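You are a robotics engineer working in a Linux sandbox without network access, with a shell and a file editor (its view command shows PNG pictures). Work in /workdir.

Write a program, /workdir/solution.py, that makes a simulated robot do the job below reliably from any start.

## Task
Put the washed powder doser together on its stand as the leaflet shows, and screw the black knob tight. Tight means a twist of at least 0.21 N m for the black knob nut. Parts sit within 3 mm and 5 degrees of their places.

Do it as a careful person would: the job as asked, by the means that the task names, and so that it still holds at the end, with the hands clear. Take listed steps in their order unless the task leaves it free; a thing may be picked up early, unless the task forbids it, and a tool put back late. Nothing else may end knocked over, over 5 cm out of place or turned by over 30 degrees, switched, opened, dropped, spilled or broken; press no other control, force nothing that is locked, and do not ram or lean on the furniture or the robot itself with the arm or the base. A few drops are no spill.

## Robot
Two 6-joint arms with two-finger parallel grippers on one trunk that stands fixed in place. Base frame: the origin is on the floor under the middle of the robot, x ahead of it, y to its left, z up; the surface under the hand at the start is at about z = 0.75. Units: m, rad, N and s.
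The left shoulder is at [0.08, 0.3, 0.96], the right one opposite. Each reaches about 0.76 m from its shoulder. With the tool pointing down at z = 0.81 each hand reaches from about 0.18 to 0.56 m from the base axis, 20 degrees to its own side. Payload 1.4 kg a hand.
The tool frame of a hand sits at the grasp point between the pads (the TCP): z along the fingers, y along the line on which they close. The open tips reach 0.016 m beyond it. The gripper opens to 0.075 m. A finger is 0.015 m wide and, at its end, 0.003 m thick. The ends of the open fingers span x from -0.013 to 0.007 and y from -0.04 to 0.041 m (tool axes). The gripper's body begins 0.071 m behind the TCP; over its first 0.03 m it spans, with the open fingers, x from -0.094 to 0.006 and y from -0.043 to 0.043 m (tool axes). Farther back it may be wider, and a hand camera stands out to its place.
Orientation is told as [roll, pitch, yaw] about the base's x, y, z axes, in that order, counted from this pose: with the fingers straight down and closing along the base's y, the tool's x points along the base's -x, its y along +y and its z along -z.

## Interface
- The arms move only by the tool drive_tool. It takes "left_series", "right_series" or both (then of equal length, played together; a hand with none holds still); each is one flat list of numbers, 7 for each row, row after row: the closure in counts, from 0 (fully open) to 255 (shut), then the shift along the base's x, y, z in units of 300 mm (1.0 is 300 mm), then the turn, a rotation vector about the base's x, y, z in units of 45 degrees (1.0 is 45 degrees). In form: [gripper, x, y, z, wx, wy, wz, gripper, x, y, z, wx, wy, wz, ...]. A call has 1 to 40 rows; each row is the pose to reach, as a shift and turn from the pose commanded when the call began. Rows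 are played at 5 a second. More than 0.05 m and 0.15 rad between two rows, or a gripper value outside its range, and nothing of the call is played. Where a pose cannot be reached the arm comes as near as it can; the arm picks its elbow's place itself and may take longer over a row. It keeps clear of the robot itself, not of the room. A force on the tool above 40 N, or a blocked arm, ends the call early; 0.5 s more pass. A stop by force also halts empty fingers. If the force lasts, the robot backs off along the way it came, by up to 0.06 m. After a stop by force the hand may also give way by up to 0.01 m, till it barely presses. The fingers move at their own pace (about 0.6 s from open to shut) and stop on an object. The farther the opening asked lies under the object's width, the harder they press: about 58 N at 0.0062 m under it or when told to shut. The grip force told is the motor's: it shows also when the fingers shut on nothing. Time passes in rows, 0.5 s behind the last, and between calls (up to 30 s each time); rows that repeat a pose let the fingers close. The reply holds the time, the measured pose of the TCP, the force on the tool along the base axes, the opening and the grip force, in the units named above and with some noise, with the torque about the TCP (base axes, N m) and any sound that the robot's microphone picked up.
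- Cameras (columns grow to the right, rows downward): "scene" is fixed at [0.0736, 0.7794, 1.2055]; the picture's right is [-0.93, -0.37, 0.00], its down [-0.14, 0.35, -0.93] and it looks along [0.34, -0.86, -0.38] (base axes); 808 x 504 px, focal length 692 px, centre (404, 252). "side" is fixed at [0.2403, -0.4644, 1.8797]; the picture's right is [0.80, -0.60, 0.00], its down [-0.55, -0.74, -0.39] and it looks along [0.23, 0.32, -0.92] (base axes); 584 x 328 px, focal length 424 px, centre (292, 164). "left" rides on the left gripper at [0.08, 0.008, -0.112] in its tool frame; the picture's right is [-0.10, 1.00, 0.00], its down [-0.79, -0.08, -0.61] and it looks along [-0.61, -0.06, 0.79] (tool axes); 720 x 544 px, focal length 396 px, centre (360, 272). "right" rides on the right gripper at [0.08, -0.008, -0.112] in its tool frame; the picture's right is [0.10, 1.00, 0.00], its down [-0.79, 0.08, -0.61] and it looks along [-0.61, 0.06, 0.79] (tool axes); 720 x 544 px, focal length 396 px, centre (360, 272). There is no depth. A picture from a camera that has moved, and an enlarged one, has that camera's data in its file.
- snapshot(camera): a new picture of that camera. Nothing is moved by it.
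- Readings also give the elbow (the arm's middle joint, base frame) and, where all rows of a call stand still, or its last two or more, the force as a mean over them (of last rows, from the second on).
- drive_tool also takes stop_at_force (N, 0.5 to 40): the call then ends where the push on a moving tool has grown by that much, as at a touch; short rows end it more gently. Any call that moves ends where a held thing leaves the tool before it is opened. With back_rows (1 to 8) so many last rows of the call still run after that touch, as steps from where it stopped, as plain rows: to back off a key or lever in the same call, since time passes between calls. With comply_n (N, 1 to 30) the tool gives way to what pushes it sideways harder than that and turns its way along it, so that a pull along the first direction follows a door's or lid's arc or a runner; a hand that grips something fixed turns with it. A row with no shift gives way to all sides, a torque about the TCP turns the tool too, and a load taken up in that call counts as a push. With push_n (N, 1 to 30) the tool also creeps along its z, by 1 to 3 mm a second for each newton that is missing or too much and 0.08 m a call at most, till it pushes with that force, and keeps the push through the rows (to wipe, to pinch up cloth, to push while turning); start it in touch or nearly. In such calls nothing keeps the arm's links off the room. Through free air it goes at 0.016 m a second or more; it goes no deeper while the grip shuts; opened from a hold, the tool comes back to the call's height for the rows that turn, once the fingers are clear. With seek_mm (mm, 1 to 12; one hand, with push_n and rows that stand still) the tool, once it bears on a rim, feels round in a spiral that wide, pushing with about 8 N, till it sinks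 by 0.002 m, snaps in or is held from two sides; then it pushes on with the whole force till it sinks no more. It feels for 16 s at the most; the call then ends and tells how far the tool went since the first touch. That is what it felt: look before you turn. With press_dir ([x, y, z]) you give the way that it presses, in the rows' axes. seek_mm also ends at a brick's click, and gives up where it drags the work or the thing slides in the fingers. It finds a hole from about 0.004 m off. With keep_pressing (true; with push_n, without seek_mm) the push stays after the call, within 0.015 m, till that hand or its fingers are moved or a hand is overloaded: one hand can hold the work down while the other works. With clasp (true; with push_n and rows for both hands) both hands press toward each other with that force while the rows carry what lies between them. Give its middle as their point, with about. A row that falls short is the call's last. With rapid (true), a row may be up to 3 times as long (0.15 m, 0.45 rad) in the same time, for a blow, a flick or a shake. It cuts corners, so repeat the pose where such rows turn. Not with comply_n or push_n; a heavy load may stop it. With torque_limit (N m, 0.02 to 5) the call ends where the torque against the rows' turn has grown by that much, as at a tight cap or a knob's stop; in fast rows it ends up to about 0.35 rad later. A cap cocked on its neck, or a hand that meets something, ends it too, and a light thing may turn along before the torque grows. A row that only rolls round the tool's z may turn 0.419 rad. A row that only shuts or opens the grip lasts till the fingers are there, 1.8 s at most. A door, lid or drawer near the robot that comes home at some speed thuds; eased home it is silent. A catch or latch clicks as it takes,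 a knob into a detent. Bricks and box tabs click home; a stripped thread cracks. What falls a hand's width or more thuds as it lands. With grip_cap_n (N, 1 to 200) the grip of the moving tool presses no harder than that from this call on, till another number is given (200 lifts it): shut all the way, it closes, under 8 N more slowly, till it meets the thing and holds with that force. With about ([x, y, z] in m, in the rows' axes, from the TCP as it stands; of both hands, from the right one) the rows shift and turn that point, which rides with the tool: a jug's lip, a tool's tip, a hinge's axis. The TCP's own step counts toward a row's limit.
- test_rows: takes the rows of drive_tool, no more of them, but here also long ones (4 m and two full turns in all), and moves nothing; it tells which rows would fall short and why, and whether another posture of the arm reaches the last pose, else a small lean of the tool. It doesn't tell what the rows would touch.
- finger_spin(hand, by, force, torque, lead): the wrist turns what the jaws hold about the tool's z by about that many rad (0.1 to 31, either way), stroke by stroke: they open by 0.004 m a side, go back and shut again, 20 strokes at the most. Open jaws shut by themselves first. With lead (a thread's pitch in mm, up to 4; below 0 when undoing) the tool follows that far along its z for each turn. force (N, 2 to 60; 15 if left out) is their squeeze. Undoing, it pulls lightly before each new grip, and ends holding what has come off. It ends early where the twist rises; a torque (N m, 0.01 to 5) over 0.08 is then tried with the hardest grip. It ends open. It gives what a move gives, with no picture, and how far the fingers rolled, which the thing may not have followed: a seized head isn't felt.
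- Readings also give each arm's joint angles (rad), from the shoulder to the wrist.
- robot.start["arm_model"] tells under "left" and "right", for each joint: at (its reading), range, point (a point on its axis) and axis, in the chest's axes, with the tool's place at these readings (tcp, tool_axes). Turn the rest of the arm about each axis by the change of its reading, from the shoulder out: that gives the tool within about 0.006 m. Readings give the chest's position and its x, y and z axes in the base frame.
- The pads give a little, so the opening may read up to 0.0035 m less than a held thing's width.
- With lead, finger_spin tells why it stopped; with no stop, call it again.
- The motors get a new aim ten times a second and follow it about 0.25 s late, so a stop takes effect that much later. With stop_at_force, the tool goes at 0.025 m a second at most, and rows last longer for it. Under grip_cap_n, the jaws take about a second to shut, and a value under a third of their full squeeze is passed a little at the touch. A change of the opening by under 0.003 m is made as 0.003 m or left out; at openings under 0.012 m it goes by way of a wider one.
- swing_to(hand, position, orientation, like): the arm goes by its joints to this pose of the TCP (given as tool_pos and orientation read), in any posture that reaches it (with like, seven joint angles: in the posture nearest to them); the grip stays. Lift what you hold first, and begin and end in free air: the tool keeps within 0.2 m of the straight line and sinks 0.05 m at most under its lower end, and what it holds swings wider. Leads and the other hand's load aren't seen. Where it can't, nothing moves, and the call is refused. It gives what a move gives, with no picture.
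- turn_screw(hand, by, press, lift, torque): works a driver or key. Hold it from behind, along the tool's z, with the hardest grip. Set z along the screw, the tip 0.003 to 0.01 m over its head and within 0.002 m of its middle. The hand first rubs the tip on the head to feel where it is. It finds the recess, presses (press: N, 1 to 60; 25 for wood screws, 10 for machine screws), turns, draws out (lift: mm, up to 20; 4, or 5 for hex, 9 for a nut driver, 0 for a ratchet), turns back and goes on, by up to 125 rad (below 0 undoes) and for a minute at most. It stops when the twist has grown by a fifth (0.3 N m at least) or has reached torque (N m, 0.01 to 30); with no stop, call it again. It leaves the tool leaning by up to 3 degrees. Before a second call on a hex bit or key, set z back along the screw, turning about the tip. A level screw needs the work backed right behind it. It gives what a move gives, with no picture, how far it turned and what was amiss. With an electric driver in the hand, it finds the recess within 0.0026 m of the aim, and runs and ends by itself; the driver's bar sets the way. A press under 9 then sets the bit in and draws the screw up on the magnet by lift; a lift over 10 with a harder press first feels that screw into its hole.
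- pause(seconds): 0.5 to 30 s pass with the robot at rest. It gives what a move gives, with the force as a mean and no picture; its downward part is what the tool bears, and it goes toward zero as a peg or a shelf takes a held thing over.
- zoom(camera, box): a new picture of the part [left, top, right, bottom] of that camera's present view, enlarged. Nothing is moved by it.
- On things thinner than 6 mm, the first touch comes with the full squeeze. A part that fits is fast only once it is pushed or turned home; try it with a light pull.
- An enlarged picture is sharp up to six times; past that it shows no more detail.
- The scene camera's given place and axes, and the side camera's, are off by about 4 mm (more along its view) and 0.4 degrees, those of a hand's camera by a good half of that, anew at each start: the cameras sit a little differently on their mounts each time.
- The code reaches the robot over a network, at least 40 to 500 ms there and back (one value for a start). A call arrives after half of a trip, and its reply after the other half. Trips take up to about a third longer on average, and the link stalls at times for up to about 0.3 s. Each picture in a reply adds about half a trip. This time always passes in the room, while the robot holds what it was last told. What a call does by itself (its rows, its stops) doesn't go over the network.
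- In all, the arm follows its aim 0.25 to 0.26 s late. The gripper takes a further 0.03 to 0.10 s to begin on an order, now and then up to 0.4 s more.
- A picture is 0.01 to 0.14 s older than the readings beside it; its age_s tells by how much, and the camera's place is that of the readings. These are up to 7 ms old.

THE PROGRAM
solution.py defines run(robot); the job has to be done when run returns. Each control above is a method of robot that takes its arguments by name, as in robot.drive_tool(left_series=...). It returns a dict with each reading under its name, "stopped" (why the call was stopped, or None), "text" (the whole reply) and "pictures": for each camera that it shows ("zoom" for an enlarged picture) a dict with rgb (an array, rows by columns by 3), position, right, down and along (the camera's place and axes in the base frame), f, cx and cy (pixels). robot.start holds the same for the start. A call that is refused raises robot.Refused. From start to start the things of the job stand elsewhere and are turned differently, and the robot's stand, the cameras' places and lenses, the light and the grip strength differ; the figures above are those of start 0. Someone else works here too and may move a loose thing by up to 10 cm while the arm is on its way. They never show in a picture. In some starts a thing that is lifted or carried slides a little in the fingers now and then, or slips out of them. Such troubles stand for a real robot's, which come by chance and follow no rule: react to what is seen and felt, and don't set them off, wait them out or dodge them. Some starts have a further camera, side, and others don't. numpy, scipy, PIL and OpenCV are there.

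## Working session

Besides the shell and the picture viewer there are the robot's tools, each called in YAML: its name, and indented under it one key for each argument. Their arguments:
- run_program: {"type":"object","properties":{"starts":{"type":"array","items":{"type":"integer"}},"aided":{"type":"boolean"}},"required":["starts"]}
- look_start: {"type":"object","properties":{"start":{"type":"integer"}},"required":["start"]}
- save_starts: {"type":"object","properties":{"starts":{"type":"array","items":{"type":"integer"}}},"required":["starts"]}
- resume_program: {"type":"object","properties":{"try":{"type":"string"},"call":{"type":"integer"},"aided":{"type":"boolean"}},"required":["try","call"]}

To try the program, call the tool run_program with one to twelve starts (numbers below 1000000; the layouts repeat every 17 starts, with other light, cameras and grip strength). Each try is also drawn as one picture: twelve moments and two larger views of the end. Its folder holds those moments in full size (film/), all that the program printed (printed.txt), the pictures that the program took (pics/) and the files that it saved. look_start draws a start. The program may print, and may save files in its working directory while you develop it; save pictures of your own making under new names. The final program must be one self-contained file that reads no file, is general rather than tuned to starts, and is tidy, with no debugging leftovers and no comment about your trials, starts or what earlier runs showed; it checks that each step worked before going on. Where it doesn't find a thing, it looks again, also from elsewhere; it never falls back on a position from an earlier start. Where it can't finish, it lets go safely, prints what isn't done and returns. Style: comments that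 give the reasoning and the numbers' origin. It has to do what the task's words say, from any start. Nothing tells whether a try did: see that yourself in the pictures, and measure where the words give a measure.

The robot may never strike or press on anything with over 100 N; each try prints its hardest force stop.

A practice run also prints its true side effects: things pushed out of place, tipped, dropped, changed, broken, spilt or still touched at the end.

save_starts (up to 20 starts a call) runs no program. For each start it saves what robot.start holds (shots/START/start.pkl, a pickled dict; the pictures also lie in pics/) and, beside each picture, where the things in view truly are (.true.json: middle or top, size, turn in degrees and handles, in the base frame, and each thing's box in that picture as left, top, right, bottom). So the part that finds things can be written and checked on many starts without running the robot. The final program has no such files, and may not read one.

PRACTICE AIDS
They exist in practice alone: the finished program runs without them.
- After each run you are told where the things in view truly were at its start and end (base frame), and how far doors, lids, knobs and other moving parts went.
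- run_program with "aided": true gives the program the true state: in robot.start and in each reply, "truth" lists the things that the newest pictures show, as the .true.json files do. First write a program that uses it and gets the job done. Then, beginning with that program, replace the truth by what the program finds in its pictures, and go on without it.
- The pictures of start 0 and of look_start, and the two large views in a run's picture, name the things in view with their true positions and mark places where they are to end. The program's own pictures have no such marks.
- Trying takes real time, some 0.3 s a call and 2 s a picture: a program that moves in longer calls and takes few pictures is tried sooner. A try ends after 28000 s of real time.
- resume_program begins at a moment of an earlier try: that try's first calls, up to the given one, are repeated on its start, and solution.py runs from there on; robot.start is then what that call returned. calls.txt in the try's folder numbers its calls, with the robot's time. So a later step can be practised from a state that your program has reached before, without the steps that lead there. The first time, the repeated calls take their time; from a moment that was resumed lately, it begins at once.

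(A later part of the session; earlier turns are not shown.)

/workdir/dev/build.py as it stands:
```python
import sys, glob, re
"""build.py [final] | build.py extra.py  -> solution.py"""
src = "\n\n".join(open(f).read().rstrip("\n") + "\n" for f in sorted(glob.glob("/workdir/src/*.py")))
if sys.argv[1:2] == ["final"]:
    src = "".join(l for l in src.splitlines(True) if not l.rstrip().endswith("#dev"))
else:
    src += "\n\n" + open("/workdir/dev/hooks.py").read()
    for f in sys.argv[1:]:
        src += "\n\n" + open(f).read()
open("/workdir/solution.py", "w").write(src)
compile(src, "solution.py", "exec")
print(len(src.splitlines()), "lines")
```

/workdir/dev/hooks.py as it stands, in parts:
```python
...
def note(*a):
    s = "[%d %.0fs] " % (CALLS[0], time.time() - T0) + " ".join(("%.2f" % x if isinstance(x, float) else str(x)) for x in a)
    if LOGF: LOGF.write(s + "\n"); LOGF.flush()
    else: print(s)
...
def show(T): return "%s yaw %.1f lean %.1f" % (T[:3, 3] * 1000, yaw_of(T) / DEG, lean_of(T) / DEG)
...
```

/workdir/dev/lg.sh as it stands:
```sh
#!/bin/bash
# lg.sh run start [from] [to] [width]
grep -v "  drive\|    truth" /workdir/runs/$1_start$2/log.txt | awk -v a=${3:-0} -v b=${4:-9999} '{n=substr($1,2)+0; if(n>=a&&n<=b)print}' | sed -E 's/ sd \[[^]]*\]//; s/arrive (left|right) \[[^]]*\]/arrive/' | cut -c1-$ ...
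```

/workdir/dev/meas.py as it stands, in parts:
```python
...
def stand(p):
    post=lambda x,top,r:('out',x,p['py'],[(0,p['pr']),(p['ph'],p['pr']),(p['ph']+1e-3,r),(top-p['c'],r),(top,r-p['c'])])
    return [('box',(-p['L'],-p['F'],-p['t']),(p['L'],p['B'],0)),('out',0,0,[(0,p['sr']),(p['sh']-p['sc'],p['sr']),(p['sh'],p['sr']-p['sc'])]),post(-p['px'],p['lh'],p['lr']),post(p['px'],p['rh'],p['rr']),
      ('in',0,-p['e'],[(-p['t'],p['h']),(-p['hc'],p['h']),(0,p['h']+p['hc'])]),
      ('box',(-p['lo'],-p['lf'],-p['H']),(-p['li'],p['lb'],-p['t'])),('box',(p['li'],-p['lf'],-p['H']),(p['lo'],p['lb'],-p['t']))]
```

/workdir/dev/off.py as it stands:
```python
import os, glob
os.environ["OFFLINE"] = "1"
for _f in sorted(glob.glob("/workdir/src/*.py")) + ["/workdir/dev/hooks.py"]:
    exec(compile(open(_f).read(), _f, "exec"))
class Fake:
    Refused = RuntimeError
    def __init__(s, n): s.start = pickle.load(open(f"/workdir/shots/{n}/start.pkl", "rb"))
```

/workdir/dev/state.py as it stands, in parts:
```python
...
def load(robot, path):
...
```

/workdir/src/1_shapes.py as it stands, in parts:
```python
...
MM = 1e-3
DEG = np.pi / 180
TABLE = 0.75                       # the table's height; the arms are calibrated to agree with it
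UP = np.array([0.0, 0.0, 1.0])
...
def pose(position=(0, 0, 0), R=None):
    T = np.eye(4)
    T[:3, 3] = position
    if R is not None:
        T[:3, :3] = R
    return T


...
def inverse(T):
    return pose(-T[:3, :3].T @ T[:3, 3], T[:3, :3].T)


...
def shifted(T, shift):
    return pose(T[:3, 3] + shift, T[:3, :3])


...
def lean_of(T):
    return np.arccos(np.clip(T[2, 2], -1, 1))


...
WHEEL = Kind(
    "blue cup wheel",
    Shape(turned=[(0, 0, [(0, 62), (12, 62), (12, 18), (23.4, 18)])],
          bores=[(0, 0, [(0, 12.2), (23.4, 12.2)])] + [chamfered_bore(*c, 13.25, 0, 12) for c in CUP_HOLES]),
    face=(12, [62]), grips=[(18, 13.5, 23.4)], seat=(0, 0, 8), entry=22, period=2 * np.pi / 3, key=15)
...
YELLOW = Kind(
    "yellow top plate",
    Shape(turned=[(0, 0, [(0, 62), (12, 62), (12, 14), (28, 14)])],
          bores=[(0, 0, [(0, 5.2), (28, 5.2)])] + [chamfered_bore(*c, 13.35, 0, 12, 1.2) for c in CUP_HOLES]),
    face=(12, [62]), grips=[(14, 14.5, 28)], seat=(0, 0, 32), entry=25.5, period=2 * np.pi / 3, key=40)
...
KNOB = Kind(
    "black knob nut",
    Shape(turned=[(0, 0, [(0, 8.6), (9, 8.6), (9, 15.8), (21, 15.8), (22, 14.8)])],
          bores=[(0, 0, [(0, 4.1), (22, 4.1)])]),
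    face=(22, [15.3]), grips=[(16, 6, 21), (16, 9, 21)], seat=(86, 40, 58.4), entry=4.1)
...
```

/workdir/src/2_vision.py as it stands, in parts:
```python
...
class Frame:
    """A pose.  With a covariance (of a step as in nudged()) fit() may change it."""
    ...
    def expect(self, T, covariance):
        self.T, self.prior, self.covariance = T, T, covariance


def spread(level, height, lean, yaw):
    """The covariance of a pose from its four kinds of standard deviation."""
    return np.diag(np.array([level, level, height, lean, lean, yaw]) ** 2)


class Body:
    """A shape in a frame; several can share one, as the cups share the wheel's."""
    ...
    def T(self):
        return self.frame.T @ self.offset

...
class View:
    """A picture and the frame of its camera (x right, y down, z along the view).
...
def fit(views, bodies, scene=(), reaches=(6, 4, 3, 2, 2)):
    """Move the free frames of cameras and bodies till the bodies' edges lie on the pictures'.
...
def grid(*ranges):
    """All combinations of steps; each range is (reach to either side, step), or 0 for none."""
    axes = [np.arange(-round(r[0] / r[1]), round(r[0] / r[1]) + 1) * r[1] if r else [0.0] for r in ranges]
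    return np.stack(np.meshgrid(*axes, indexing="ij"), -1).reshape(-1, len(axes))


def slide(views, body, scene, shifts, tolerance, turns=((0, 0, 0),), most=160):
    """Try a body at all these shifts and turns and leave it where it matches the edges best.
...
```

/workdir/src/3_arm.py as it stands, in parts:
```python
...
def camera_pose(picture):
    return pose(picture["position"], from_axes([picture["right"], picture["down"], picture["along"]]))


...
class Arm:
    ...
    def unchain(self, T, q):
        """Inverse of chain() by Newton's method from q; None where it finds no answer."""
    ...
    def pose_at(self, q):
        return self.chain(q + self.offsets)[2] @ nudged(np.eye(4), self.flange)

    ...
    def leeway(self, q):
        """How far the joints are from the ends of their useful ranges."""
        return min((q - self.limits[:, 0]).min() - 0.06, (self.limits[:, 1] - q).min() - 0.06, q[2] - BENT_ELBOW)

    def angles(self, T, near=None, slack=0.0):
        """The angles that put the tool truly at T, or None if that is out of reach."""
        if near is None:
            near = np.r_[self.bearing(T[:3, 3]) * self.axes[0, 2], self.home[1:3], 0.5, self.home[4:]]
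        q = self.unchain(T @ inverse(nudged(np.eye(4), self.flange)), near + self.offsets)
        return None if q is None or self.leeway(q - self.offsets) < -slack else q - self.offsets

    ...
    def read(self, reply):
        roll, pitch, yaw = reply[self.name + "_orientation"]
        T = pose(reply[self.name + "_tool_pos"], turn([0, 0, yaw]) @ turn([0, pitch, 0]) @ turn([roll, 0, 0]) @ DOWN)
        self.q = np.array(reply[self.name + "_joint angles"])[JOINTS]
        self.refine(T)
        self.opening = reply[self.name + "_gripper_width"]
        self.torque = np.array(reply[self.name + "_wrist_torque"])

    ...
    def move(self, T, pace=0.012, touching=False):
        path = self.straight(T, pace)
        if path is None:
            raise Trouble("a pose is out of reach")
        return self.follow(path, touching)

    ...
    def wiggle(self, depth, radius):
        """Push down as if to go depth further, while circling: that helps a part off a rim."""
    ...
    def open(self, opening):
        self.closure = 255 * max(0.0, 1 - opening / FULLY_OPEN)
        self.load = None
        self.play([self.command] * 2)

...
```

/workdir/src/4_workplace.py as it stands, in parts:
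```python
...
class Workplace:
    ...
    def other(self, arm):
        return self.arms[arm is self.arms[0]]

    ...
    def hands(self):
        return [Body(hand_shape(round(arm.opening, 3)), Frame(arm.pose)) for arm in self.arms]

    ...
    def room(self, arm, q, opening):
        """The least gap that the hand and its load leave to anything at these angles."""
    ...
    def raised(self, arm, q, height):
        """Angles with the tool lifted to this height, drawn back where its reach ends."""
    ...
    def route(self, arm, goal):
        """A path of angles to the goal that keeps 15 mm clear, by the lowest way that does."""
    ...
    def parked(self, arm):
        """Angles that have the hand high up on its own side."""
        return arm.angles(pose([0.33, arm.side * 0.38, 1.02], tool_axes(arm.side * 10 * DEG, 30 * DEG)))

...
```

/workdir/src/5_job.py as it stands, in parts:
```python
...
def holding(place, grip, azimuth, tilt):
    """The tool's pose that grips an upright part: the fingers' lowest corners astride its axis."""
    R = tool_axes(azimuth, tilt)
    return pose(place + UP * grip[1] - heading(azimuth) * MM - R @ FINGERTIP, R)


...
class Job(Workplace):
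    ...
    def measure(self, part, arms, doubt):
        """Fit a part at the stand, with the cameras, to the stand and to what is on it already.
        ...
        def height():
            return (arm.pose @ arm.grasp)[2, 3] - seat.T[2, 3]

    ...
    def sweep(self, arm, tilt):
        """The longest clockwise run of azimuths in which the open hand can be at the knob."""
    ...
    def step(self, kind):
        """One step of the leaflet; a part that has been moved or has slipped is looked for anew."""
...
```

```bash
cd /workdir; dev/lg.sh 013 5 83 100 200; dev/lg.sh 013 5 212 230 200; grep "truth" runs/013_start5/log.txt | awk '{n=substr($1,2)+0; if((n>=82&&n<=92)||(n>=211&&n<=223))print}' | sed -E 's/cup[^;]*; //g; s/; tub.*//' | cut -c1-250; dev/lg.sh 013 3 | grep -v "arrive\|lowered\|measure\|lined" | tail -32
```

```text
[83 339s] measure white wear plate [0.3 0.4 0.3] yaw 1.4 lean 0.0 moved [ 0.5 -0.2  0.3  0.1  0.2 25.2] [(0.94, 865), (0.91, 1002), (0.54, 283)] [array([-0.8, -0.5, -1.7,  2.0,  1.3, -3.5]), array([-2
[83 339s] SEATED white wear plate [ 0.5 -0.2  0.3  0.1  0.2 25.2] 0.94
[83 339s] CHECKPOINT 2 call 83
[83 340s] PLAN blue cup wheel 0.88 left [18.0 13.5 23.4] 45.00 -19.40 [603.2  -5.9 843.0] yaw 38.2 lean 0.0
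[86 344s] recheck blue cup wheel [470.0 292.0 748.7] yaw 46.0 lean 0.2 was [470.8 289.8 749.8] yaw 45.6 lean 0.2 0.92 496.86
[87 346s] arrive [-0.8 -1.0 -0.1 -2.2 -1.2 -0.2]
[89 348s] recheck blue cup wheel [473.8 289.1 750.5] yaw 50.3 lean 0.1 was [470.0 292.0 748.7] yaw 46.0 lean 0.2 0.00 476.38
[89 348s] LOST the blue cup wheel is no longer where it was seen [470.0 292.0 748.7]
[92 352s] vote blue cup wheel [470.4 199.2 749.2] yaw 44.5 lean 0.4 115.98
[92 354s] PLAN blue cup wheel 0.69 left [18.0 13.5 23.4] 45.00 -13.79 [603.2  -5.9 843.0] yaw 38.2 lean 0.0
[95 358s] recheck blue cup wheel [471.8 198.4 748.3] yaw 44.7 lean 0.3 was [470.4 199.2 749.2] yaw 44.5 lean 0.4 0.93 511.37
[96 360s] arrive [-2.7  0.3 -0.9 -0.4  3.3 -6.7]
[97 361s] arrive [ 1.3 -0.5  1.4  3.0 -4.4  0.3]
[99 363s] recheck blue cup wheel [472.8 199.7 748.3] yaw 45.0 lean 0.2 was [471.8 198.4 748.3] yaw 44.7 lean 0.3 0.97 494.77
[99 363s] grasp miss [ 2.5  0.3 -0.7]
[100 364s] arrive [ 0.1  0.4 -1.6 -1.4  1.5 -4.0]
[212 588s] measure measuring cup [  0.1 -39.7   8.4] yaw 103.1 lean 0.3 moved [ 0.3 -0.5  0.0  3.5 -2.8  0.0] [(0.91, 431), (0.83, 976), (0.0, 0), (0.82, 440), (0.95, 753), (0.9, 357), (0.69, 357)] [a
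[212 588s] SEATED measuring cup [ 0.3 -0.5  0.0  3.5 -2.8 -0.2] 0.91
[212 588s] CHECKPOINT 6 call 212
[212 588s] PLAN yellow top plate 0.67 right [14.0 14.5 28.0] 45.00 7.61 [603.2  -5.9 867.0] yaw 37.5 lean 0.0
[215 592s] recheck yellow top plate [ 629.7 -226.8  750.1] yaw 17.8 lean 0.2 was [ 629.7 -224.0  748.6] yaw 18.6 lean 0.3 0.93 494.08
[216 594s] arrive [ 0.7  0.3 -2.4 -0.2  2.2  2.0]
[218 595s] recheck yellow top plate [ 628.8 -226.2  748.9] yaw 17.9 lean 0.1 was [ 629.7 -226.8  750.1] yaw 17.8 lean 0.2 0.96 518.03
[218 595s] grasp miss [ 0.4  0.6 -0.7]
[220 599s] LOST the yellow top plate slipped out of the fingers [ 630.2 -226.3  784.3]
[223 603s] vote yellow top plate [ 626.8 -229.2  750.9] yaw 19.6 lean 0.4 86.57
[223 604s] PLAN yellow top plate 0.67 right [14.0 14.5 28.0] 45.00 7.13 [603.2  -5.9 867.0] yaw 37.5 lean 0.0
[226 609s] recheck yellow top plate [ 621.6 -228.3  750.1] yaw 19.4 lean 0.2 was [ 626.8 -229.2  750.9] yaw 19.6 lean 0.4 0.93 611.56
[227 610s] arrive [-2.8 -0.2 -4.6  2.5 11.4 -5.4]
[228 611s] arrive [-0.4 -0.5 -0.1  1.0 -0.8  2.6]
[230 613s] recheck yellow top plate [ 620.8 -227.4  749.0] yaw 19.3 lean 0.1 was [ 621.6 -228.3  750.1] yaw 19.4 lean 0.2 0.97 526.71
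[230 613s] grasp miss [ 0.4  0.0 -1.9]
[82 338s]     truth spout 567,6,821 y-89 t0; white 606,13,850 y-78 t0; wheel 460,305,762 y-72 t0; yellow 640,-204,764 y-100 t0; hopper 591,-390,791 y16 t0; nut 449,75,761 y97 t0
[83 339s]     truth spout 567,6,821 y-89 t0; white 606,13,850 y-78 t0; wheel 460,305,762 y-72 t0; yellow 640,-204,764 y-100 t0; hopper 591,-390,791 y16 t0; nut 449,75,761 y97 t0
[86 344s]     truth spout 567,6,821 y-89 t0; white 606,13,850 y-78 t0; wheel 460,305,762 y-72 t0; yellow 640,-204,764 y-100 t0; hopper 591,-390,791 y16 t0; nut 449,75,761 y97 t0
[89 348s]     truth spout 567,6,821 y-89 t0; white 606,13,850 y-78 t0; wheel 466,213,762 y-73 t0; yellow 640,-204,764 y-100 t0; hopper 591,-390,791 y16 t0; nut 449,75,761 y97 t0
[92 352s]     truth spout 567,6,821 y-89 t0; white 606,13,850 y-78 t0; wheel 466,213,762 y-73 t0; yellow 640,-204,764 y-100 t0; hopper 591,-390,791 y16 t0; nut 449,75,761 y97 t0
[211 587s]     truth spout 567,6,821 y-89 t0; white 605,14,850 y-78 t0; wheel 605,14,855 y-80 t0; yellow 640,-204,764 y-100 t0; hopper 591,-390,791 y16 t0; nut 449,75,761 y97 t0
[212 587s]     truth spout 567,6,821 y-89 t0; white 605,14,850 y-78 t0; wheel 605,14,855 y-80 t0; yellow 640,-204,764 y-100 t0; hopper 591,-390,791 y16 t0; nut 449,75,761 y97 t0
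[215 592s]     truth spout 567,6,821 y-89 t0; white 605,14,850 y-78 t0; wheel 605,14,855 y-80 t0; yellow 640,-204,764 y-100 t0; hopper 591,-390,791 y16 t0; nut 449,75,761 y97 t0
[218 595s]     truth spout 567,6,821 y-89 t0; white 605,14,850 y-78 t0; wheel 605,14,855 y-80 t0; yellow 640,-204,764 y-100 t0; hopper 591,-390,791 y16 t0; nut 449,75,761 y97 t0
[223 603s]     truth spout 567,6,821 y-89 t0; white 605,14,850 y-78 t0; wheel 605,14,855 y-80 t0; yellow 632,-205,764 y-98 t0; hopper 591,-390,791 y16 t0; nut 449,75,761 y97 t0
[85 354s] PLAN blue cup wheel 1.05 right [18.0 13.5 23.4] 50.00 53.23 [ 586.8 -100.1  843.0] yaw 27.8 lean 0.0
[89 364s] recheck blue cup wheel [460.3 247.1 751.0] yaw 42.4 lean 0.4 was [463.6 240.1 747.7] yaw 43.0 lean 0.8 0.34 470.38
[89 364s] LOST the blue cup wheel is no longer where it was seen [463.6 240.1 747.7]
[93 373s] vote blue cup wheel [462.6 239.6 748.5] yaw 42.9 lean 0.7 115.54
[93 374s] PLAN blue cup wheel 1.03 right [18.0 13.5 23.4] 50.00 53.27 [ 586.8 -100.1  843.0] yaw 27.8 lean 0.0
[97 382s] recheck blue cup wheel [460.4 245.3 751.4] yaw 43.2 lean 0.3 was [462.6 239.6 748.5] yaw 42.9 lean 0.7 0.29 479.78
[97 382s] LOST the blue cup wheel is no longer where it was seen [462.6 239.6 748.5]
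[100 389s] vote blue cup wheel [462.7 239.4 748.4] yaw 42.8 lean 0.7 115.25
[100 390s] PLAN blue cup wheel 1.03 right [18.0 13.5 23.4] 50.00 53.25 [ 586.8 -100.1  843.0] yaw 27.8 lean 0.0
[104 399s] recheck blue cup wheel [460.5 246.9 751.5] yaw 42.7 lean 0.4 was [462.7 239.4 748.4] yaw 42.8 lean 0.7 0.32 479.23
[104 399s] LOST the blue cup wheel is no longer where it was seen [462.7 239.4 748.4]
[107 406s] vote blue cup wheel [462.7 239.4 748.5] yaw 42.8 lean 0.6 114.77
[107 407s] PLAN blue cup wheel 1.03 right [18.0 13.5 23.4] 50.00 53.25 [ 586.8 -100.1  843.0] yaw 27.8 lean 0.0
[111 415s] recheck blue cup wheel [462.1 245.9 750.7] yaw 40.7 lean 0.7 was [462.7 239.4 748.5] yaw 42.8 lean 0.6 0.31 474.62
[111 415s] LOST the blue cup wheel is no longer where it was seen [462.7 239.4 748.5]
[114 422s] vote blue cup wheel [462.8 239.4 748.4] yaw 42.9 lean 0.7 109.92
[114 423s] PLAN blue cup wheel 1.03 right [18.0 13.5 23.4] 50.00 53.25 [ 586.8 -100.1  843.0] yaw 27.8 lean 0.0
[118 431s] recheck blue cup wheel [461.7 245.6 750.8] yaw 40.9 lean 0.8 was [462.8 239.4 748.4] yaw 42.9 lean 0.7 0.35 469.03
[118 431s] LOST the blue cup wheel is no longer where it was seen [462.8 239.4 748.4]
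[121 439s] vote blue cup wheel [462.9 239.4 748.5] yaw 42.9 lean 0.7 109.32
[121 440s] PLAN blue cup wheel 1.03 right [18.0 13.5 23.4] 50.00 53.25 [ 586.8 -100.1  843.0] yaw 27.8 lean 0.0
[125 448s] recheck blue cup wheel [461.7 248.0 750.5] yaw 43.0 lean 0.7 was [462.9 239.4 748.5] yaw 42.9 lean 0.7 0.30 484.93
[125 448s] LOST the blue cup wheel is no longer where it was seen [462.9 239.4 748.5]
[128 455s] vote blue cup wheel [462.6 239.4 748.3] yaw 42.9 lean 0.7 115.78
[128 455s] Traceback (most recent call last):
  File "solution.py", line 1713, in run
    job.step(kind); save(job, str(n + 1))
    ~~~~~~~~^^^^^^
  File "solution.py", line 1632, in step
    raise Trouble("the %s was lost again and again" % kind.name)
<run_path>.Trouble: the blue cup wheel was lost again and again
```

```bash
cd /workdir/dev; cat > t8.py <<'EOF'
exec(open('off.py').read()); exec(open('state.py').read())
class R: Refused=RuntimeError; start=None
job=load(R,'/workdir/runs/013_start1/state_8.pkl')
kind=KNOB
seat=job.seat(kind); part=[p for p in job.loose if p.kind is kind][0]
plan=job.plan(part,part.T,seat.T,kind.entry+24*MM); print(plan.cost,plan.tilt/DEG,plan.azimuth/DEG,show(plan.goal))
arm=plan.arm; T=holding(part.T[:3,3],plan.grip,plan.azimuth,plan.tilt)
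arm.grasp=inverse(T)@part.T; arm.load=part; job.loose.remove(part); arm.opening=.031
arm.q=arm.angles(shifted(T,UP*.035)); o=job.other(arm); o.q=job.parked(o)
goal=arm.angles(shifted(plan.goal,UP*(kind.entry+22*MM))@inverse(arm.grasp),slack=.03)
print(goal,arm.leeway(goal),job.room(arm,goal,arm.opening),job.room(arm,arm.q,arm.opening))
print(job.route(arm,goal) is not None)
for h in (.1,.18,.24,.3):
    up,over=job.raised(arm,arm.q,TABLE+h),job.raised(arm,goal,TABLE+h)
    print(h,show(arm.pose_at(up)),show(arm.pose_at(over)))
    for a,b in ((arm.q,up),(up,over),(over,goal),(up,goal)):
        print('   ',np.array([job.room(arm,q,arm.opening) for q in np.linspace(a,b,12)])*1000)
for t in np.arange(40,66,5): print(t,[np.array(job.sweep(a,t*DEG))[[0,-1]]/DEG if job.sweep(a,t*DEG) else None for a in job.arms])
EOF
python3 t8.py
```

```text
6.105081865777143 55.0 40.00412097630613 [667.5 -23.6 893.4] yaw -15.5 lean 0.0
[ 0.4  1.0  0.8  0.4  1.6 -0.0] 0.2873929667297376 0.02200357102597528 0.018410030432325863
False
0.1 [492.1  62.4 850.0] yaw -140.0 lean 125.0 [658.3 -27.8 943.4] yaw -155.4 lean 125.0
    [18.4 16.7 14.0 13.6 13.6 13.5 13.5 13.6 13.7 13.8 13.9 14.1]
    [14.1  4.0 -4.4 -5.8 -5.8 -7.3 -5.4 -1.8  0.9  4.1 14.0 22.0]
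    [22.0 22.0 22.0 22.0 22.0 22.0 22.0 22.0 22.0 22.0 22.0 22.0]
    [14.1  4.0 -4.4 -5.8 -5.8 -7.3 -5.4 -1.8  0.9  4.1 14.0 22.0]
0.18 [492.1  62.4 930.0] yaw -140.0 lean 125.0 [658.3 -27.8 943.4] yaw -155.4 lean 125.0
    [18.4 12.6 11.3 10.4  9.8 12.8 16.8 26.1 29.0 30.0 30.0 30.0]
    [30.0 30.0 30.0 30.0 26.0 14.2  3.7 -1.5  0.1  5.0 16.1 22.0]
    [22.0 22.0 22.0 22.0 22.0 22.0 22.0 22.0 22.0 22.0 22.0 22.0]
    [30.0 30.0 30.0 30.0 26.0 14.2  3.7 -1.5  0.1  5.0 16.1 22.0]
0.24 [492.1  62.4 990.0] yaw -140.0 lean 125.0 [658.3 -27.8 990.0] yaw -155.4 lean 125.0
    [18.4 10.6  7.8  5.7 13.0 22.3 26.8 30.0 30.0 30.0 30.0 30.0]
    [30.0 30.0 30.0 30.0 30.0 22.0 13.4 10.7 10.7 16.7 23.8 30.0]
    [30.0 30.0 30.0 30.0 30.0 30.0 30.0 30.0 29.8 29.6 26.3 22.0]
    [30.0 30.0 30.0 30.0 30.0 16.4  6.0  0.5  1.5  5.8 16.4 22.0]
0.3 [ 492.1   62.4 1050.0] yaw -140.0 lean 125.0 [ 621.9  -44.4 1050.0] yaw -155.4 lean 125.0
    [18.4  7.6  2.3 10.9 18.2 27.4 30.0 30.0 30.0 30.0 30.0 30.0]
    [30.0 30.0 30.0 30.0 30.0 30.0 30.0 30.0 30.0 30.0 30.0 30.0]
    [30.0 30.0 30.0 30.0 30.0 30.0 30.0 30.0 30.0 30.0 30.0 22.0]
    [30.0 30.0 30.0 30.0 30.0 30.0 17.3  8.3  1.6  5.9 16.4 22.0]
40 [None, None]
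45 [None, None]
50 [None, None]
55 [None, array([48.5,  4.5])]
60 [None, array([60.5,  4.5])]
65 [array([ 4.0, -0.0]), array([64.5,  0.5])]
```

```bash
cd /workdir/dev; cat > util.py <<'EOF'
import json
from PIL import Image
class R: Refused=RuntimeError; start=None
def pic(path):
    p=json.load(open(path+'.json')); p['rgb']=np.array(Image.open(path+'.png').convert('RGB')); return p
def view_of(job,path,arm=None,opening=None):
    p=pic(path); arm=arm or job.arms['right' in path]
    T=camera_pose(p)@inverse(arm.given_mount)
    q=arm.unchain(T,arm.q)
    if q is None or arm.leeway(q)<-.3: q=arm.unchain(T,arm.angles(T,slack=1))
    arm.q=q
    if opening: arm.opening=opening
    return View(p,Frame(arm.pose@arm.mount),arm,job.hands())
EOF
cat > t9.py <<'EOF'
exec(open('off.py').read()); exec(open('state.py').read()); exec(open('util.py').read())
for s,n in ((2,114),(2,140),(3,None)):
    job=load(R,f'/workdir/runs/013_start{s}/state_2.pkl')
    if n is None: path=sorted(glob.glob('/workdir/runs/013_start3/pics/*_right.png'))[-3][:-4]
    else: path=f'/workdir/runs/013_start{s}/pics/{n}_right'
    v=view_of(job,path,opening=.05)
    part=[p for p in job.loose if p.kind is WHEEL][0]
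    b=Body(WHEEL.shape,Frame(part.T),kind=WHEEL)
    t=time.time(); sc=slide([v],b,[],grid((.012,.002),(.012,.002),(.012,.002)),.002); print(sc,show(b.T),time.time()-t)
    b.frame.expect(b.T,spread(.01,.01,2*DEG,8*DEG))
    print(fit([v],[b],[],reaches=(8,6,4,3,2,2)).values(),show(b.T),'was',show(part.T))
    print([(a.offsets*1000,a.flange*1000) for a in job.arms],len(job.sightings), [sum(s[0] is a for s in job.sightings) for a in job.arms])
EOF
python3 t9.py; grep -h "find_stand\|stand \[\|fingers" ../runs/013_start[23]/log.txt | cut -c1-300; grep -h truth ../runs/013_start[23]/log.txt | grep "^\[8[59] \|^\[91 " | cut -c1-400
```

```text
0.8254018988639616 [525.5 130.5 754.4] yaw 20.3 lean 0.5 0.06757545471191406
dict_values([(np.float64(0.9389059566084349), np.float64(541.6934572641271))]) [525.2 130.0 754.9] yaw 21.0 lean 0.8 was [523.5 126.5 748.4] yaw 20.3 lean 0.5
[(array([ 9.4, 11.5, -9.4,  9.6, -1.8, 12.6]), array([-0.6, -0.1,  0.0,  4.7, -1.7, -0.2])), (array([-18.0, -10.9,  17.0,  19.3,   5.7,  14.6]), array([-0.0,  0.1,  0.2, -1.1, -4.2,  0.3]))] 22 [11, 11]
0.8134579984380372 [525.5 130.5 754.4] yaw 20.3 lean 0.5 0.04948234558105469
dict_values([(np.float64(0.9406704091693255), np.float64(539.9075466425098))]) [525.5 129.4 755.1] yaw 20.8 lean 0.7 was [523.5 126.5 748.4] yaw 20.3 lean 0.5
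[(array([ 9.4, 11.5, -9.4,  9.6, -1.8, 12.6]), array([-0.6, -0.1,  0.0,  4.7, -1.7, -0.2])), (array([-18.0, -10.9,  17.0,  19.3,   5.7,  14.6]), array([-0.0,  0.1,  0.2, -1.1, -4.2,  0.3]))] 22 [11, 11]
0.8314565639648178 [457.6 238.1 755.7] yaw 43.0 lean 0.8 0.054999351501464844
dict_values([(np.float64(0.9328407823682467), np.float64(617.8224223509226))]) [458.1 239.1 755.3] yaw 43.0 lean 0.9 was [463.6 240.1 747.7] yaw 43.0 lean 0.8
[(array([25.0,  2.5, -0.5,  8.7, 44.8, -6.0]), array([-0.4, -0.8, -0.0, -2.8,  6.1,  2.0])), (array([ -0.9,   0.2,   7.2,  27.8,  27.5, -47.1]), array([-0.7,  0.9,  0.2,  8.0, -1.6, -3.6]))] 20 [10, 10]
[6 17s] find_stand left [ 537.7 -193.8  830.2] yaw -103.1 lean 0.8
[8 29s] find_stand left [ 538.7 -194.0  844.3] yaw -102.2 lean 0.1
[10 39s] find_stand left [ 543.0 -195.7  835.8] yaw -102.1 lean 0.7
[12 44s] find_stand left [ 542.3 -193.9  836.4] yaw -101.9 lean 0.2
[16 52s] fingers left [-1.0 -1.3  1.2] 0.97
[18 62s] find_stand right [ 547.8 -176.0  842.4] yaw -100.4 lean 1.2
[20 73s] find_stand right [ 543.4 -193.6  837.2] yaw -102.1 lean 0.4
[22 88s] find_stand right [ 538.1 -196.0  834.3] yaw -102.6 lean 0.4
[24 103s] find_stand right [ 539.9 -193.9  834.6] yaw -102.5 lean 0.2
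[28 112s] fingers right [-4.5  2.0 -0.7] 0.96
[28 112s] stand [ 536.2 -197.2  835.0] yaw -102.6 lean 0.0 [(array([ 11.0,  18.1, -20.8,  14.9,  -1.7,  13.1]), array([-0.2,  0.1, -0.0,  5.5, -1.7, -0.6])), (array([-16.8, -11.3,  16.3,  19.5,   8.5,  16.4]), array([-0.1,  0.1,  0.1, -1.5, -4.3,  0.2]))]
[6 16s] find_stand left [ 590.3 -105.2  844.4] yaw -91.8 lean 2.7
[8 24s] find_stand left [594.1 -86.9 838.1] yaw -91.3 lean 0.2
[10 33s] find_stand left [597.2 -85.9 836.0] yaw -91.2 lean 0.5
[12 41s] find_stand left [595.5 -84.8 836.6] yaw -90.9 lean 0.1
[16 50s] fingers left [ 0.7 -0.8 -0.8] 0.89
[18 63s] find_stand right [592.1 -88.8 845.9] yaw -93.8 lean 3.5
[20 77s] find_stand right [584.6 -92.2 837.0] yaw -92.7 lean 1.1
[22 90s] find_stand right [ 585.9 -105.1  833.6] yaw -92.7 lean 0.2
[24 102s] find_stand right [ 584.4 -104.0  837.2] yaw -92.7 lean 0.3
[28 112s] fingers right [ 0.6  0.6 -3.6] 0.99
[28 112s] stand [ 586.8 -100.1  835.0] yaw -92.2 lean 0.0 [(array([27.2,  4.6, -6.2, 13.8, 45.6, -4.3]), array([-0.4, -0.4,  0.3, -1.2,  3.4,  1.2])), (array([  4.4,   0.7,   4.8,  29.7,  35.1, -44.1]), array([-0.6,  0.6,  0.2,  3.4, -1.7, -2.9]))]
[91 362s]     truth spout 503,-179,821 y-146 t0; white 543,-188,850 y-102 t0; wheel 526,135,762 y-98 t0; cup 402,-249,768 y-89 t0; cup 339,-374,768 y-123 t0; cup 364,-435,768 y-101 t0; yellow 493,-403,764 y-122 t0; hopper 386,-537,791 y-23 t0; nut 389,-106,761 y67 t0; tub 739,1,806 y-117 t0; tub 764,124,806 y-105 t0
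[85 353s]     truth spout 554,-93,821 y-116 t0; white 594,-95,850 y-92 t0; wheel 466,240,762 y-76 t0; cup 459,-130,768 y-62 t0; cup 430,-292,768 y-101 t0; cup 457,-387,768 y-108 t0; yellow 578,-323,764 y-118 t0; hopper 516,-479,791 y5 t0; nut 473,-4,761 y63 t0; tub 756,125,806 y-107 t0; tub 759,250,806 y-95 t0
[89 364s]     truth spout 554,-93,821 y-116 t0; white 594,-95,850 y-92 t0; wheel 466,240,762 y-76 t0; cup 459,-130,768 y-62 t0; cup 430,-292,768 y-101 t0; cup 457,-387,768 y-108 t0; yellow 578,-323,764 y-118 t0; hopper 516,-479,791 y5 t0; nut 473,-4,761 y63 t0; tub 759,250,806 y-95 t0; tub 756,125,806 y-107 t0
```

```bash
cd /workdir; awk '{n=substr($1,2)+0; if(n>=218&&n<=222)print}' runs/013_start5/log.txt | grep drive | cut -c1-420; awk '{n=substr($1,2)+0; if(n>=86&&n<=89)print}' runs/013_start5/log.txt | grep drive | cut -c1-220; grep -h "drive" runs/013_start*/log.txt | grep -i "sound\|stop\|reach\|thud\|click" | cut -c1-330 | head -20; cat runs/013_start5/printed.txt | tail -30 | cut -c1-300; python3 - <<'EOF'
import pickle
s=pickle.load(open('/workdir/shots/0/start.pkl','rb')); print(s['arm_model']['right']['range'], s['arm_model']['right']['at'])
EOF
```

```text
[219 597s]   drive right 3 t=448 [ 623.2 -227.3  782.3] w=27.0 lead [ -4.3  17.9 -16.1  -2.8  -5.0   4.7] F [-2.5  0.2  0.1] Mz -0.04  
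[220 599s]   drive right 7 t=450 [ 624.5 -227.3  817.6] w=8.1 lead [ -3.7 -17.7  -9.3   8.5  -4.1   3.5] F [-2.4 -0.6 -0.9] Mz 0.02 stopped in row 7 (right hand): the held thing left the tool; the commanded pose is now the measured one stopped in row 7 (right hand): the held thing left the tool; the commanded pose is now the measured one
[221 600s]   drive right 2 t=451 [ 624.5 -226.4  817.2] w=74.8 lead [-3.0 -1.4 -2.6 -1.3 -2.4 -2.4] F [ 0.4  0.1 -0.1] Mz -0.02  
[222 602s]   drive right 16 t=455 [ 528.5 -226.4  971.9] w=74.8 lead [  1.7   6.3 -37.3  20.7   3.1   2.5] F [-1.7 -0.1 -0.3] Mz 0.01  
[87 346s]   drive left 7 t=218 [449.8 300.2 808.4] w=50.0 lead [  8.8  13.0  -5.9 -19.9  11.9  13.5] F [-0.8  0.1  1.0] Mz -0.04  
[88 347s]   drive left 7 t=220 [462.8 293.5 777.4] w=50.0 lead [  5.0  10.2  -2.8 -25.7   9.0  13.1] F [-2.0 -0.5  2.1] Mz 0.01  
[220 599s]   drive right 7 t=450 [ 624.5 -227.3  817.6] w=8.1 lead [ -3.7 -17.7  -9.3   8.5  -4.1   3.5] F [-2.4 -0.6 -0.9] Mz 0.02 stopped in row 7 (right hand): the held thing left the tool; the commanded pose is now the measured one stopped in row 7 (right hand): the held thing left the tool; the commanded pose is now the mea
[122 402s]   drive left 29 t=278 [457.8 307.5 954.9] w=0.0 lead [ 482.7  748.5 -894.9   98.2  193.9  245.2] F [-2.2 -0.2 -0.4] Mz 0.01 stopped in row 15 (left hand): the held thing left the tool; the commanded pose is now the measured one heard: thud | stopped in row 15 (left hand): the held thing left the tool; the commanded po
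DONE
[[-2.58309, 3.01942], [-1.53589, 2.05949], [0.0, 0.0], [0.03491, 3.05433], [-1.53589, 1.53589], [0.03491, 3.10669], [-2.05949, 2.05949]] [0.00576, 0.46373, 0.0, 1.63014, 1.03079, 1.58406, -0.00628]
```

```bash
cd /workdir; grep -l "heard: thud" runs/013_start*/log.txt; for s in 1 2 3 4 5 7; do grep -H "left the tool" runs/013_start$s/log.txt | cut -c1-100; done; f=$(grep -l "heard: thud" runs/013_start*/log.txt | head -1); awk '{n=substr($1,2)+0; if(n>=117&&n<=130)print}' $f | cut -c1-330 | sed -E 's/; yellow.*//'
```

```text
runs/013_start7/log.txt
runs/013_start5/log.txt:[220 599s]   drive right 7 t=450 [ 624.5 -227.3  817.6] w=8.1 lead [ -3.7 -1
runs/013_start7/log.txt:[122 402s]   drive left 29 t=278 [457.8 307.5 954.9] w=0.0 lead [ 482.7  748
[117 392s]   drive left 7 t=267 [367.0 353.7 810.7] w=49.9 lead [  4.0   6.4   0.7 -21.0   5.2   7.3] F [-0.7  0.1  1.2] Mz -0.01  
[117 392s] arrive left [ 1  1 -1 -1  1  1] [-1.1 -0.6 -0.4 -2.4 -1.4 -2.7]
[118 393s]   drive left 7 t=269 [378.5 350.6 779.8] w=49.9 lead [  4.4  12.3  -4.6 -22.0   7.8   4.8] F [-1.6  0.5  0.9] Mz -0.04  
[119 394s]     truth spout 563,43,821 y-72 t0; white 603,52,850 y-76 t0; wheel 393,340,762 y-63 t0; cup 430,-40,768 y-82 t0; cup 451,-112,768 y-80 t0; cup 508,-131,768 y-80 t0
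[119 394s] recheck blue cup wheel [385.2 348.3 748.8] yaw 58.9 lean 0.7 was [385.1 350.1 749.0] yaw 58.9 lean 0.7 0.97 561.44
[119 394s] grasp miss [ 0.7 -1.5 -0.9]
[120 396s]   drive left 3 t=271 [379.5 351.1 779.8] w=35.2 lead [  3.3   9.7  -1.2 -21.3   3.3   1.3] F [-1.1  0.1  0.5] Mz -0.01  
[121 398s]   drive left 7 t=273 [374.2 349.9 811.2] w=35.2 lead [  3.5 -22.6 -13.8  -4.2   3.1   0.4] F [ 0.0  0.3 -2.5] Mz -0.02  
[122 402s]   drive left 29 t=278 [457.8 307.5 954.9] w=0.0 lead [ 482.7  748.5 -894.9   98.2  193.9  245.2] F [-2.2 -0.2 -0.4] Mz 0.01 stopped in row 15 (left hand): the held thing left the tool; the commanded pose is now the measured one heard: thud | stopped in row 15 (left hand): the held thing left the tool; the commanded po
[122 402s] LOST the blue cup wheel slipped out of the fingers [463.2 306.3 923.8]
[123 403s]   drive left 2 t=279 [457.7 307.8 955.2] w=75.0 lead [ 0.3 -5.4 -3.9 -9.1 -2.1 -2.8] F [ 0.5 -0.5  1.1] Mz 0.01  
[124 404s]   drive left 10 t=282 [379.5 298.6 977.4] w=75.0 lead [  6.4   3.7 -20.7   6.4  11.5   8.2] F [-1.4  0.5 -1.0] Mz -0.01  
[125 405s]     truth spout 563,43,821 y-72 t0; white 603,52,850 y-76 t0; wheel 438,320,762 y-63 t0; cup 430,-40,768 y-82 t0; cup 451,-112,768 y-80 t0; cup 508,-131,768 y-80 t0
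[125 406s] vote blue cup wheel [430.0 330.9 748.9] yaw 58.3 lean 0.6 116.33
[125 407s] PLAN blue cup wheel 0.62 left [18.0 13.5 23.4] 40.00 -7.21 [602.7  65.7 843.0] yaw 45.5 lean 0.0
[126 409s]   drive left 2 t=286 [379.8 298.2 978.0] w=49.7 lead [  5.2   0.7 -15.3   2.0  10.3   3.2] F [-1.2  0.7  0.3] Mz -0.06  
[127 411s]   drive left 15 t=290 [404.2 334.9 833.0] w=49.7 lead [ -4.4 -24.0   6.8 -20.1  -8.7  -8.8] F [ 1.8 -0.1 -0.5] Mz 0.01  
[128 411s]     truth spout 563,43,821 y-72 t0; white 603,52,850 y-76 t0; wheel 438,320,762 y-63 t0; cup 430,-40,768 y-82 t0; cup 451,-112,768 y-80 t0; cup 508,-131,768 y-80 t0
[128 411s] recheck blue cup wheel [430.8 331.1 749.1] yaw 58.7 lean 0.6 was [430.0 330.9 748.9] yaw 58.3 lean 0.6 0.91 499.11
[129 413s]   drive left 7 t=292 [411.7 333.6 809.1] w=49.7 lead [  6.1  -1.5  -4.0 -26.5  10.0  10.7] F [-1.6 -0.6  0.5] Mz -0.03  
[129 413s] arrive left [ 1  1 -1 -1  1  1] [-0.1 -0.2  1.3 -0.2 -7.9  1.9]
[130 414s]   drive left 7 t=294 [424.1 331.3 779.1] w=49.7 lead [  3.0   1.3  -8.9 -23.4   5.0   7.6] F [-0.8 -0.4  0.8] Mz -0.04  
```

```bash
cd /workdir; cat > dev/r6.py <<'EOF'
import traceback
class Stop(Exception): pass
def run(robot):
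    global TRUTH
    TRUTH = True
    job = load(robot, "/workdir/runs/013_start4/state_6.pkl")
    def lower(arm, height):
        part = arm.load
        def see(tag):
            part.frame.T = arm.pose @ arm.grasp
            h = height()
            job.measure(part, job.arms, spread(3 * MM, 3 * MM, 2 * DEG, 2 * DEG))
            note("SEE", tag, "read", h * 1000, "seen", (inverse(job.stand.T) @ part.T)[:3, 3] * 1000 - [0, 0, 32], lean_of(part.T) / DEG)
        arm.move(shifted(arm.pose, UP * (19.5 * MM - height())), pace=0.005, touching=True); see("lower")
        arm.wiggle(10 * MM, 3 * MM); see("wiggle")
        arm.wiggle(20 * MM, 5 * MM); see("wiggle20")
        if height() > 15 * MM:
            r = arm.robot.drive_tool(**{arm.name + "_series": [255., 0, 0, 0, 0, 0, 0] * 8}, push_n=12, press_dir=[0, 0, -1]); arm.read(r); note(r["text"][:600]); see("push12")
        if height() > 15 * MM:
            r = arm.robot.drive_tool(**{arm.name + "_series": [255., 0, 0, 0, 0, 0, 0] * 8}, push_n=20, press_dir=[0, 0, -1], seek_mm=3); arm.read(r); note(r["text"][:600]); see("seek20")
        raise Stop
    job.lower = lower
    try: job.step(YELLOW)
    except Stop: pass
    except Exception: note(traceback.format_exc())
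EOF
python3 dev/build.py dev/state.py dev/r6.py
```

```text
1729 lines
```

resume_program:
  try: "013_start4"
  call: 199
  aided: true

```text
start 4: the program ran to its end; ended at 452 s after 27 calls; force stops 0; side effects: pd cover is still touched; picture: runs/014_start4/film.png
truly, at the start (base frame, m): outlet spout middle [0.483, 0.1, 0.772], turned -80.0 degrees; white wear plate middle [0.56, 0.265, 0.765], turned -42.0 degrees; blue cup wheel middle [0.421, 0.337, 0.762], turned -61.0 degrees; measuring cup middle [0.442, -0.009, 0.768], turned -71.0 degrees; measuring cup middle [0.463, -0.156, 0.768], turned -86.0 degrees; measuring cup middle [0.524, -0.241, 0.768], turned -86.0 degrees; yellow top plate middle [0.636, -0.17, 0.764], turned -94.0 degrees; powder hopper middle [0.61, -0.33, 0.791], turned 21.0 degrees; black knob nut middle [0.428, 0.1, 0.761], turned 106.0 degrees; berry powder tub middle [0.672, 0.424, 0.806], turned -80.0 degrees; orange powder tub middle [0.7, 0.302, 0.806], turned -92.0 degrees; leaflet middle [0.822, -0.229, 0.899], turned -77.0 degrees
truly, at the end (base frame, m): outlet spout middle [0.561, 0.039, 0.821], turned -74.0 degrees; white wear plate middle [0.6, 0.048, 0.85], turned -77.0 degrees; blue cup wheel middle [0.601, 0.048, 0.855], turned -76.0 degrees; measuring cup middle [0.628, 0.019, 0.861], turned -72.0 degrees; measuring cup middle [0.611, 0.086, 0.861], turned -89.0 degrees; measuring cup middle [0.561, 0.038, 0.861], turned -59.0 degrees; yellow top plate middle [0.6, 0.048, 0.881], turned -75.0 degrees; powder hopper middle [0.61, -0.33, 0.791], turned 21.0 degrees; black knob nut middle [0.428, 0.1, 0.761], turned 106.0 degrees; orange powder tub middle [0.7, 0.302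, 0.806], turned -92.0 degrees; berry powder tub middle [0.672, 0.424, 0.806], turned -80.0 degrees; leaflet middle [0.822, -0.229, 0.899], turned -77.0 degrees
```

```bash
cd /workdir; sed -n '/^\[21[4-9]/,$p' runs/014_start4/log.txt | grep -v truth | sed -E 's/ sd \[[^]]*\]//; s/\[array.*//' | cut -c1-420
```

```text
[214 371s] measure yellow top plate [-1.4 -3.0 61.2] yaw -119.5 lean 0.4 moved [-0.0 -0.4  0.0  7.7 -6.4  5.8] [(0.96, 978), (0.71, 405), (0.0, 0), (0.4, 211), (0.9, 374), (0.84, 198), (0.81, 72), (0.74, 321)] 
[214 371s] lined up? [  3.2  -0.6 -29.2   7.0  -0.8  -6.2] aside 3.41 gap 3.67
[215 374s]   drive right 8 t=441 [589.7  53.7 931.5] w=26.8 lead [ -4.3   1.1  -1.2 -32.7  -9.5   4.5] F [-2.0  0.1 -0.8] Mz -0.01  
[215 374s] arrive right [-1  1  1 -1 -1  1] [-0.3 -0.9  1.1 -2.3 -5.6 -2.4]
[217 375s] measure yellow top plate [-0.9  0.4 61.4] yaw -119.7 lean 0.4 moved [ 1.8 -1.7  1.6  9.8 -4.5  0.9] [(0.96, 970), (0.69, 406), (0.0, 0), (0.44, 216), (0.87, 380), (0.82, 210), (0.7, 78), (0.7, 353)] 
[217 376s] lined up? [ -0.2  -0.9 -29.4  -3.7  -5.2  -3.2] aside 1.04 gap 3.90
[218 378s]   drive right 5 t=443 [589.3  53.6 924.0] w=26.8 lead [ -4.5   1.4   3.4 -44.5  -9.6   4.6] F [ 0.0  0.6 -1.1] Mz -0.02  
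[220 379s] measure yellow top plate [-0.6 -0.2 54.1] yaw -119.6 lean 0.3 moved [ 2.0 -1.8  1.8  9.8 -4.2  2.2] [(0.96, 985), (0.81, 419), (0.0, 0), (0.38, 191), (0.81, 317), (0.71, 158), (0.15, 29), (0.79, 296)] 
[220 379s] SEE lower read 21.74 seen [-0.6 -0.2 22.1] 0.33
[221 387s]   drive right 16 t=447 [588.9  53.7 906.4] w=26.8 lead [ -1.5  -4.1 -17.1 -16.8   3.4   0.8] F [-0.8 -1.2 -1.7] Mz -0.02  
[223 389s] measure yellow top plate [-0.6 -0.5 36.1] yaw -119.4 lean 0.6 moved [ 2.3 -1.5  1.7 11.2 -7.6  0.9] [(0.96, 988), (0.82, 498), (0.0, 0), (0.4, 237), (0.94, 329), (0.93, 79), (0.73, 40), (0.72, 155)] 
[223 389s] SEE wiggle read 4.13 seen [-0.6 -0.5  4.1] 0.55
[224 417s]   drive right 16 t=452 [589.5  54.4 900.5] w=26.8 lead [ -2.0  26.7  -4.1 -34.1   0.2   2.4] F [-4.9 -3.9  3.5] Mz -0.08  
[226 420s] measure yellow top plate [-0.6  0.1 32.0] yaw -118.6 lean 0.2 moved [ 1.9 -2.2  2.4 -7.0  2.4  9.3] [(0.93, 921), (0.78, 514), (0.0, 0), (0.61, 252), (0.87, 330), (0.86, 142), (0.74, 101), (0.63, 215)] 
[226 420s] SEE wiggle20 read -1.71 seen [-0.6  0.1 -0.0] 0.24
```

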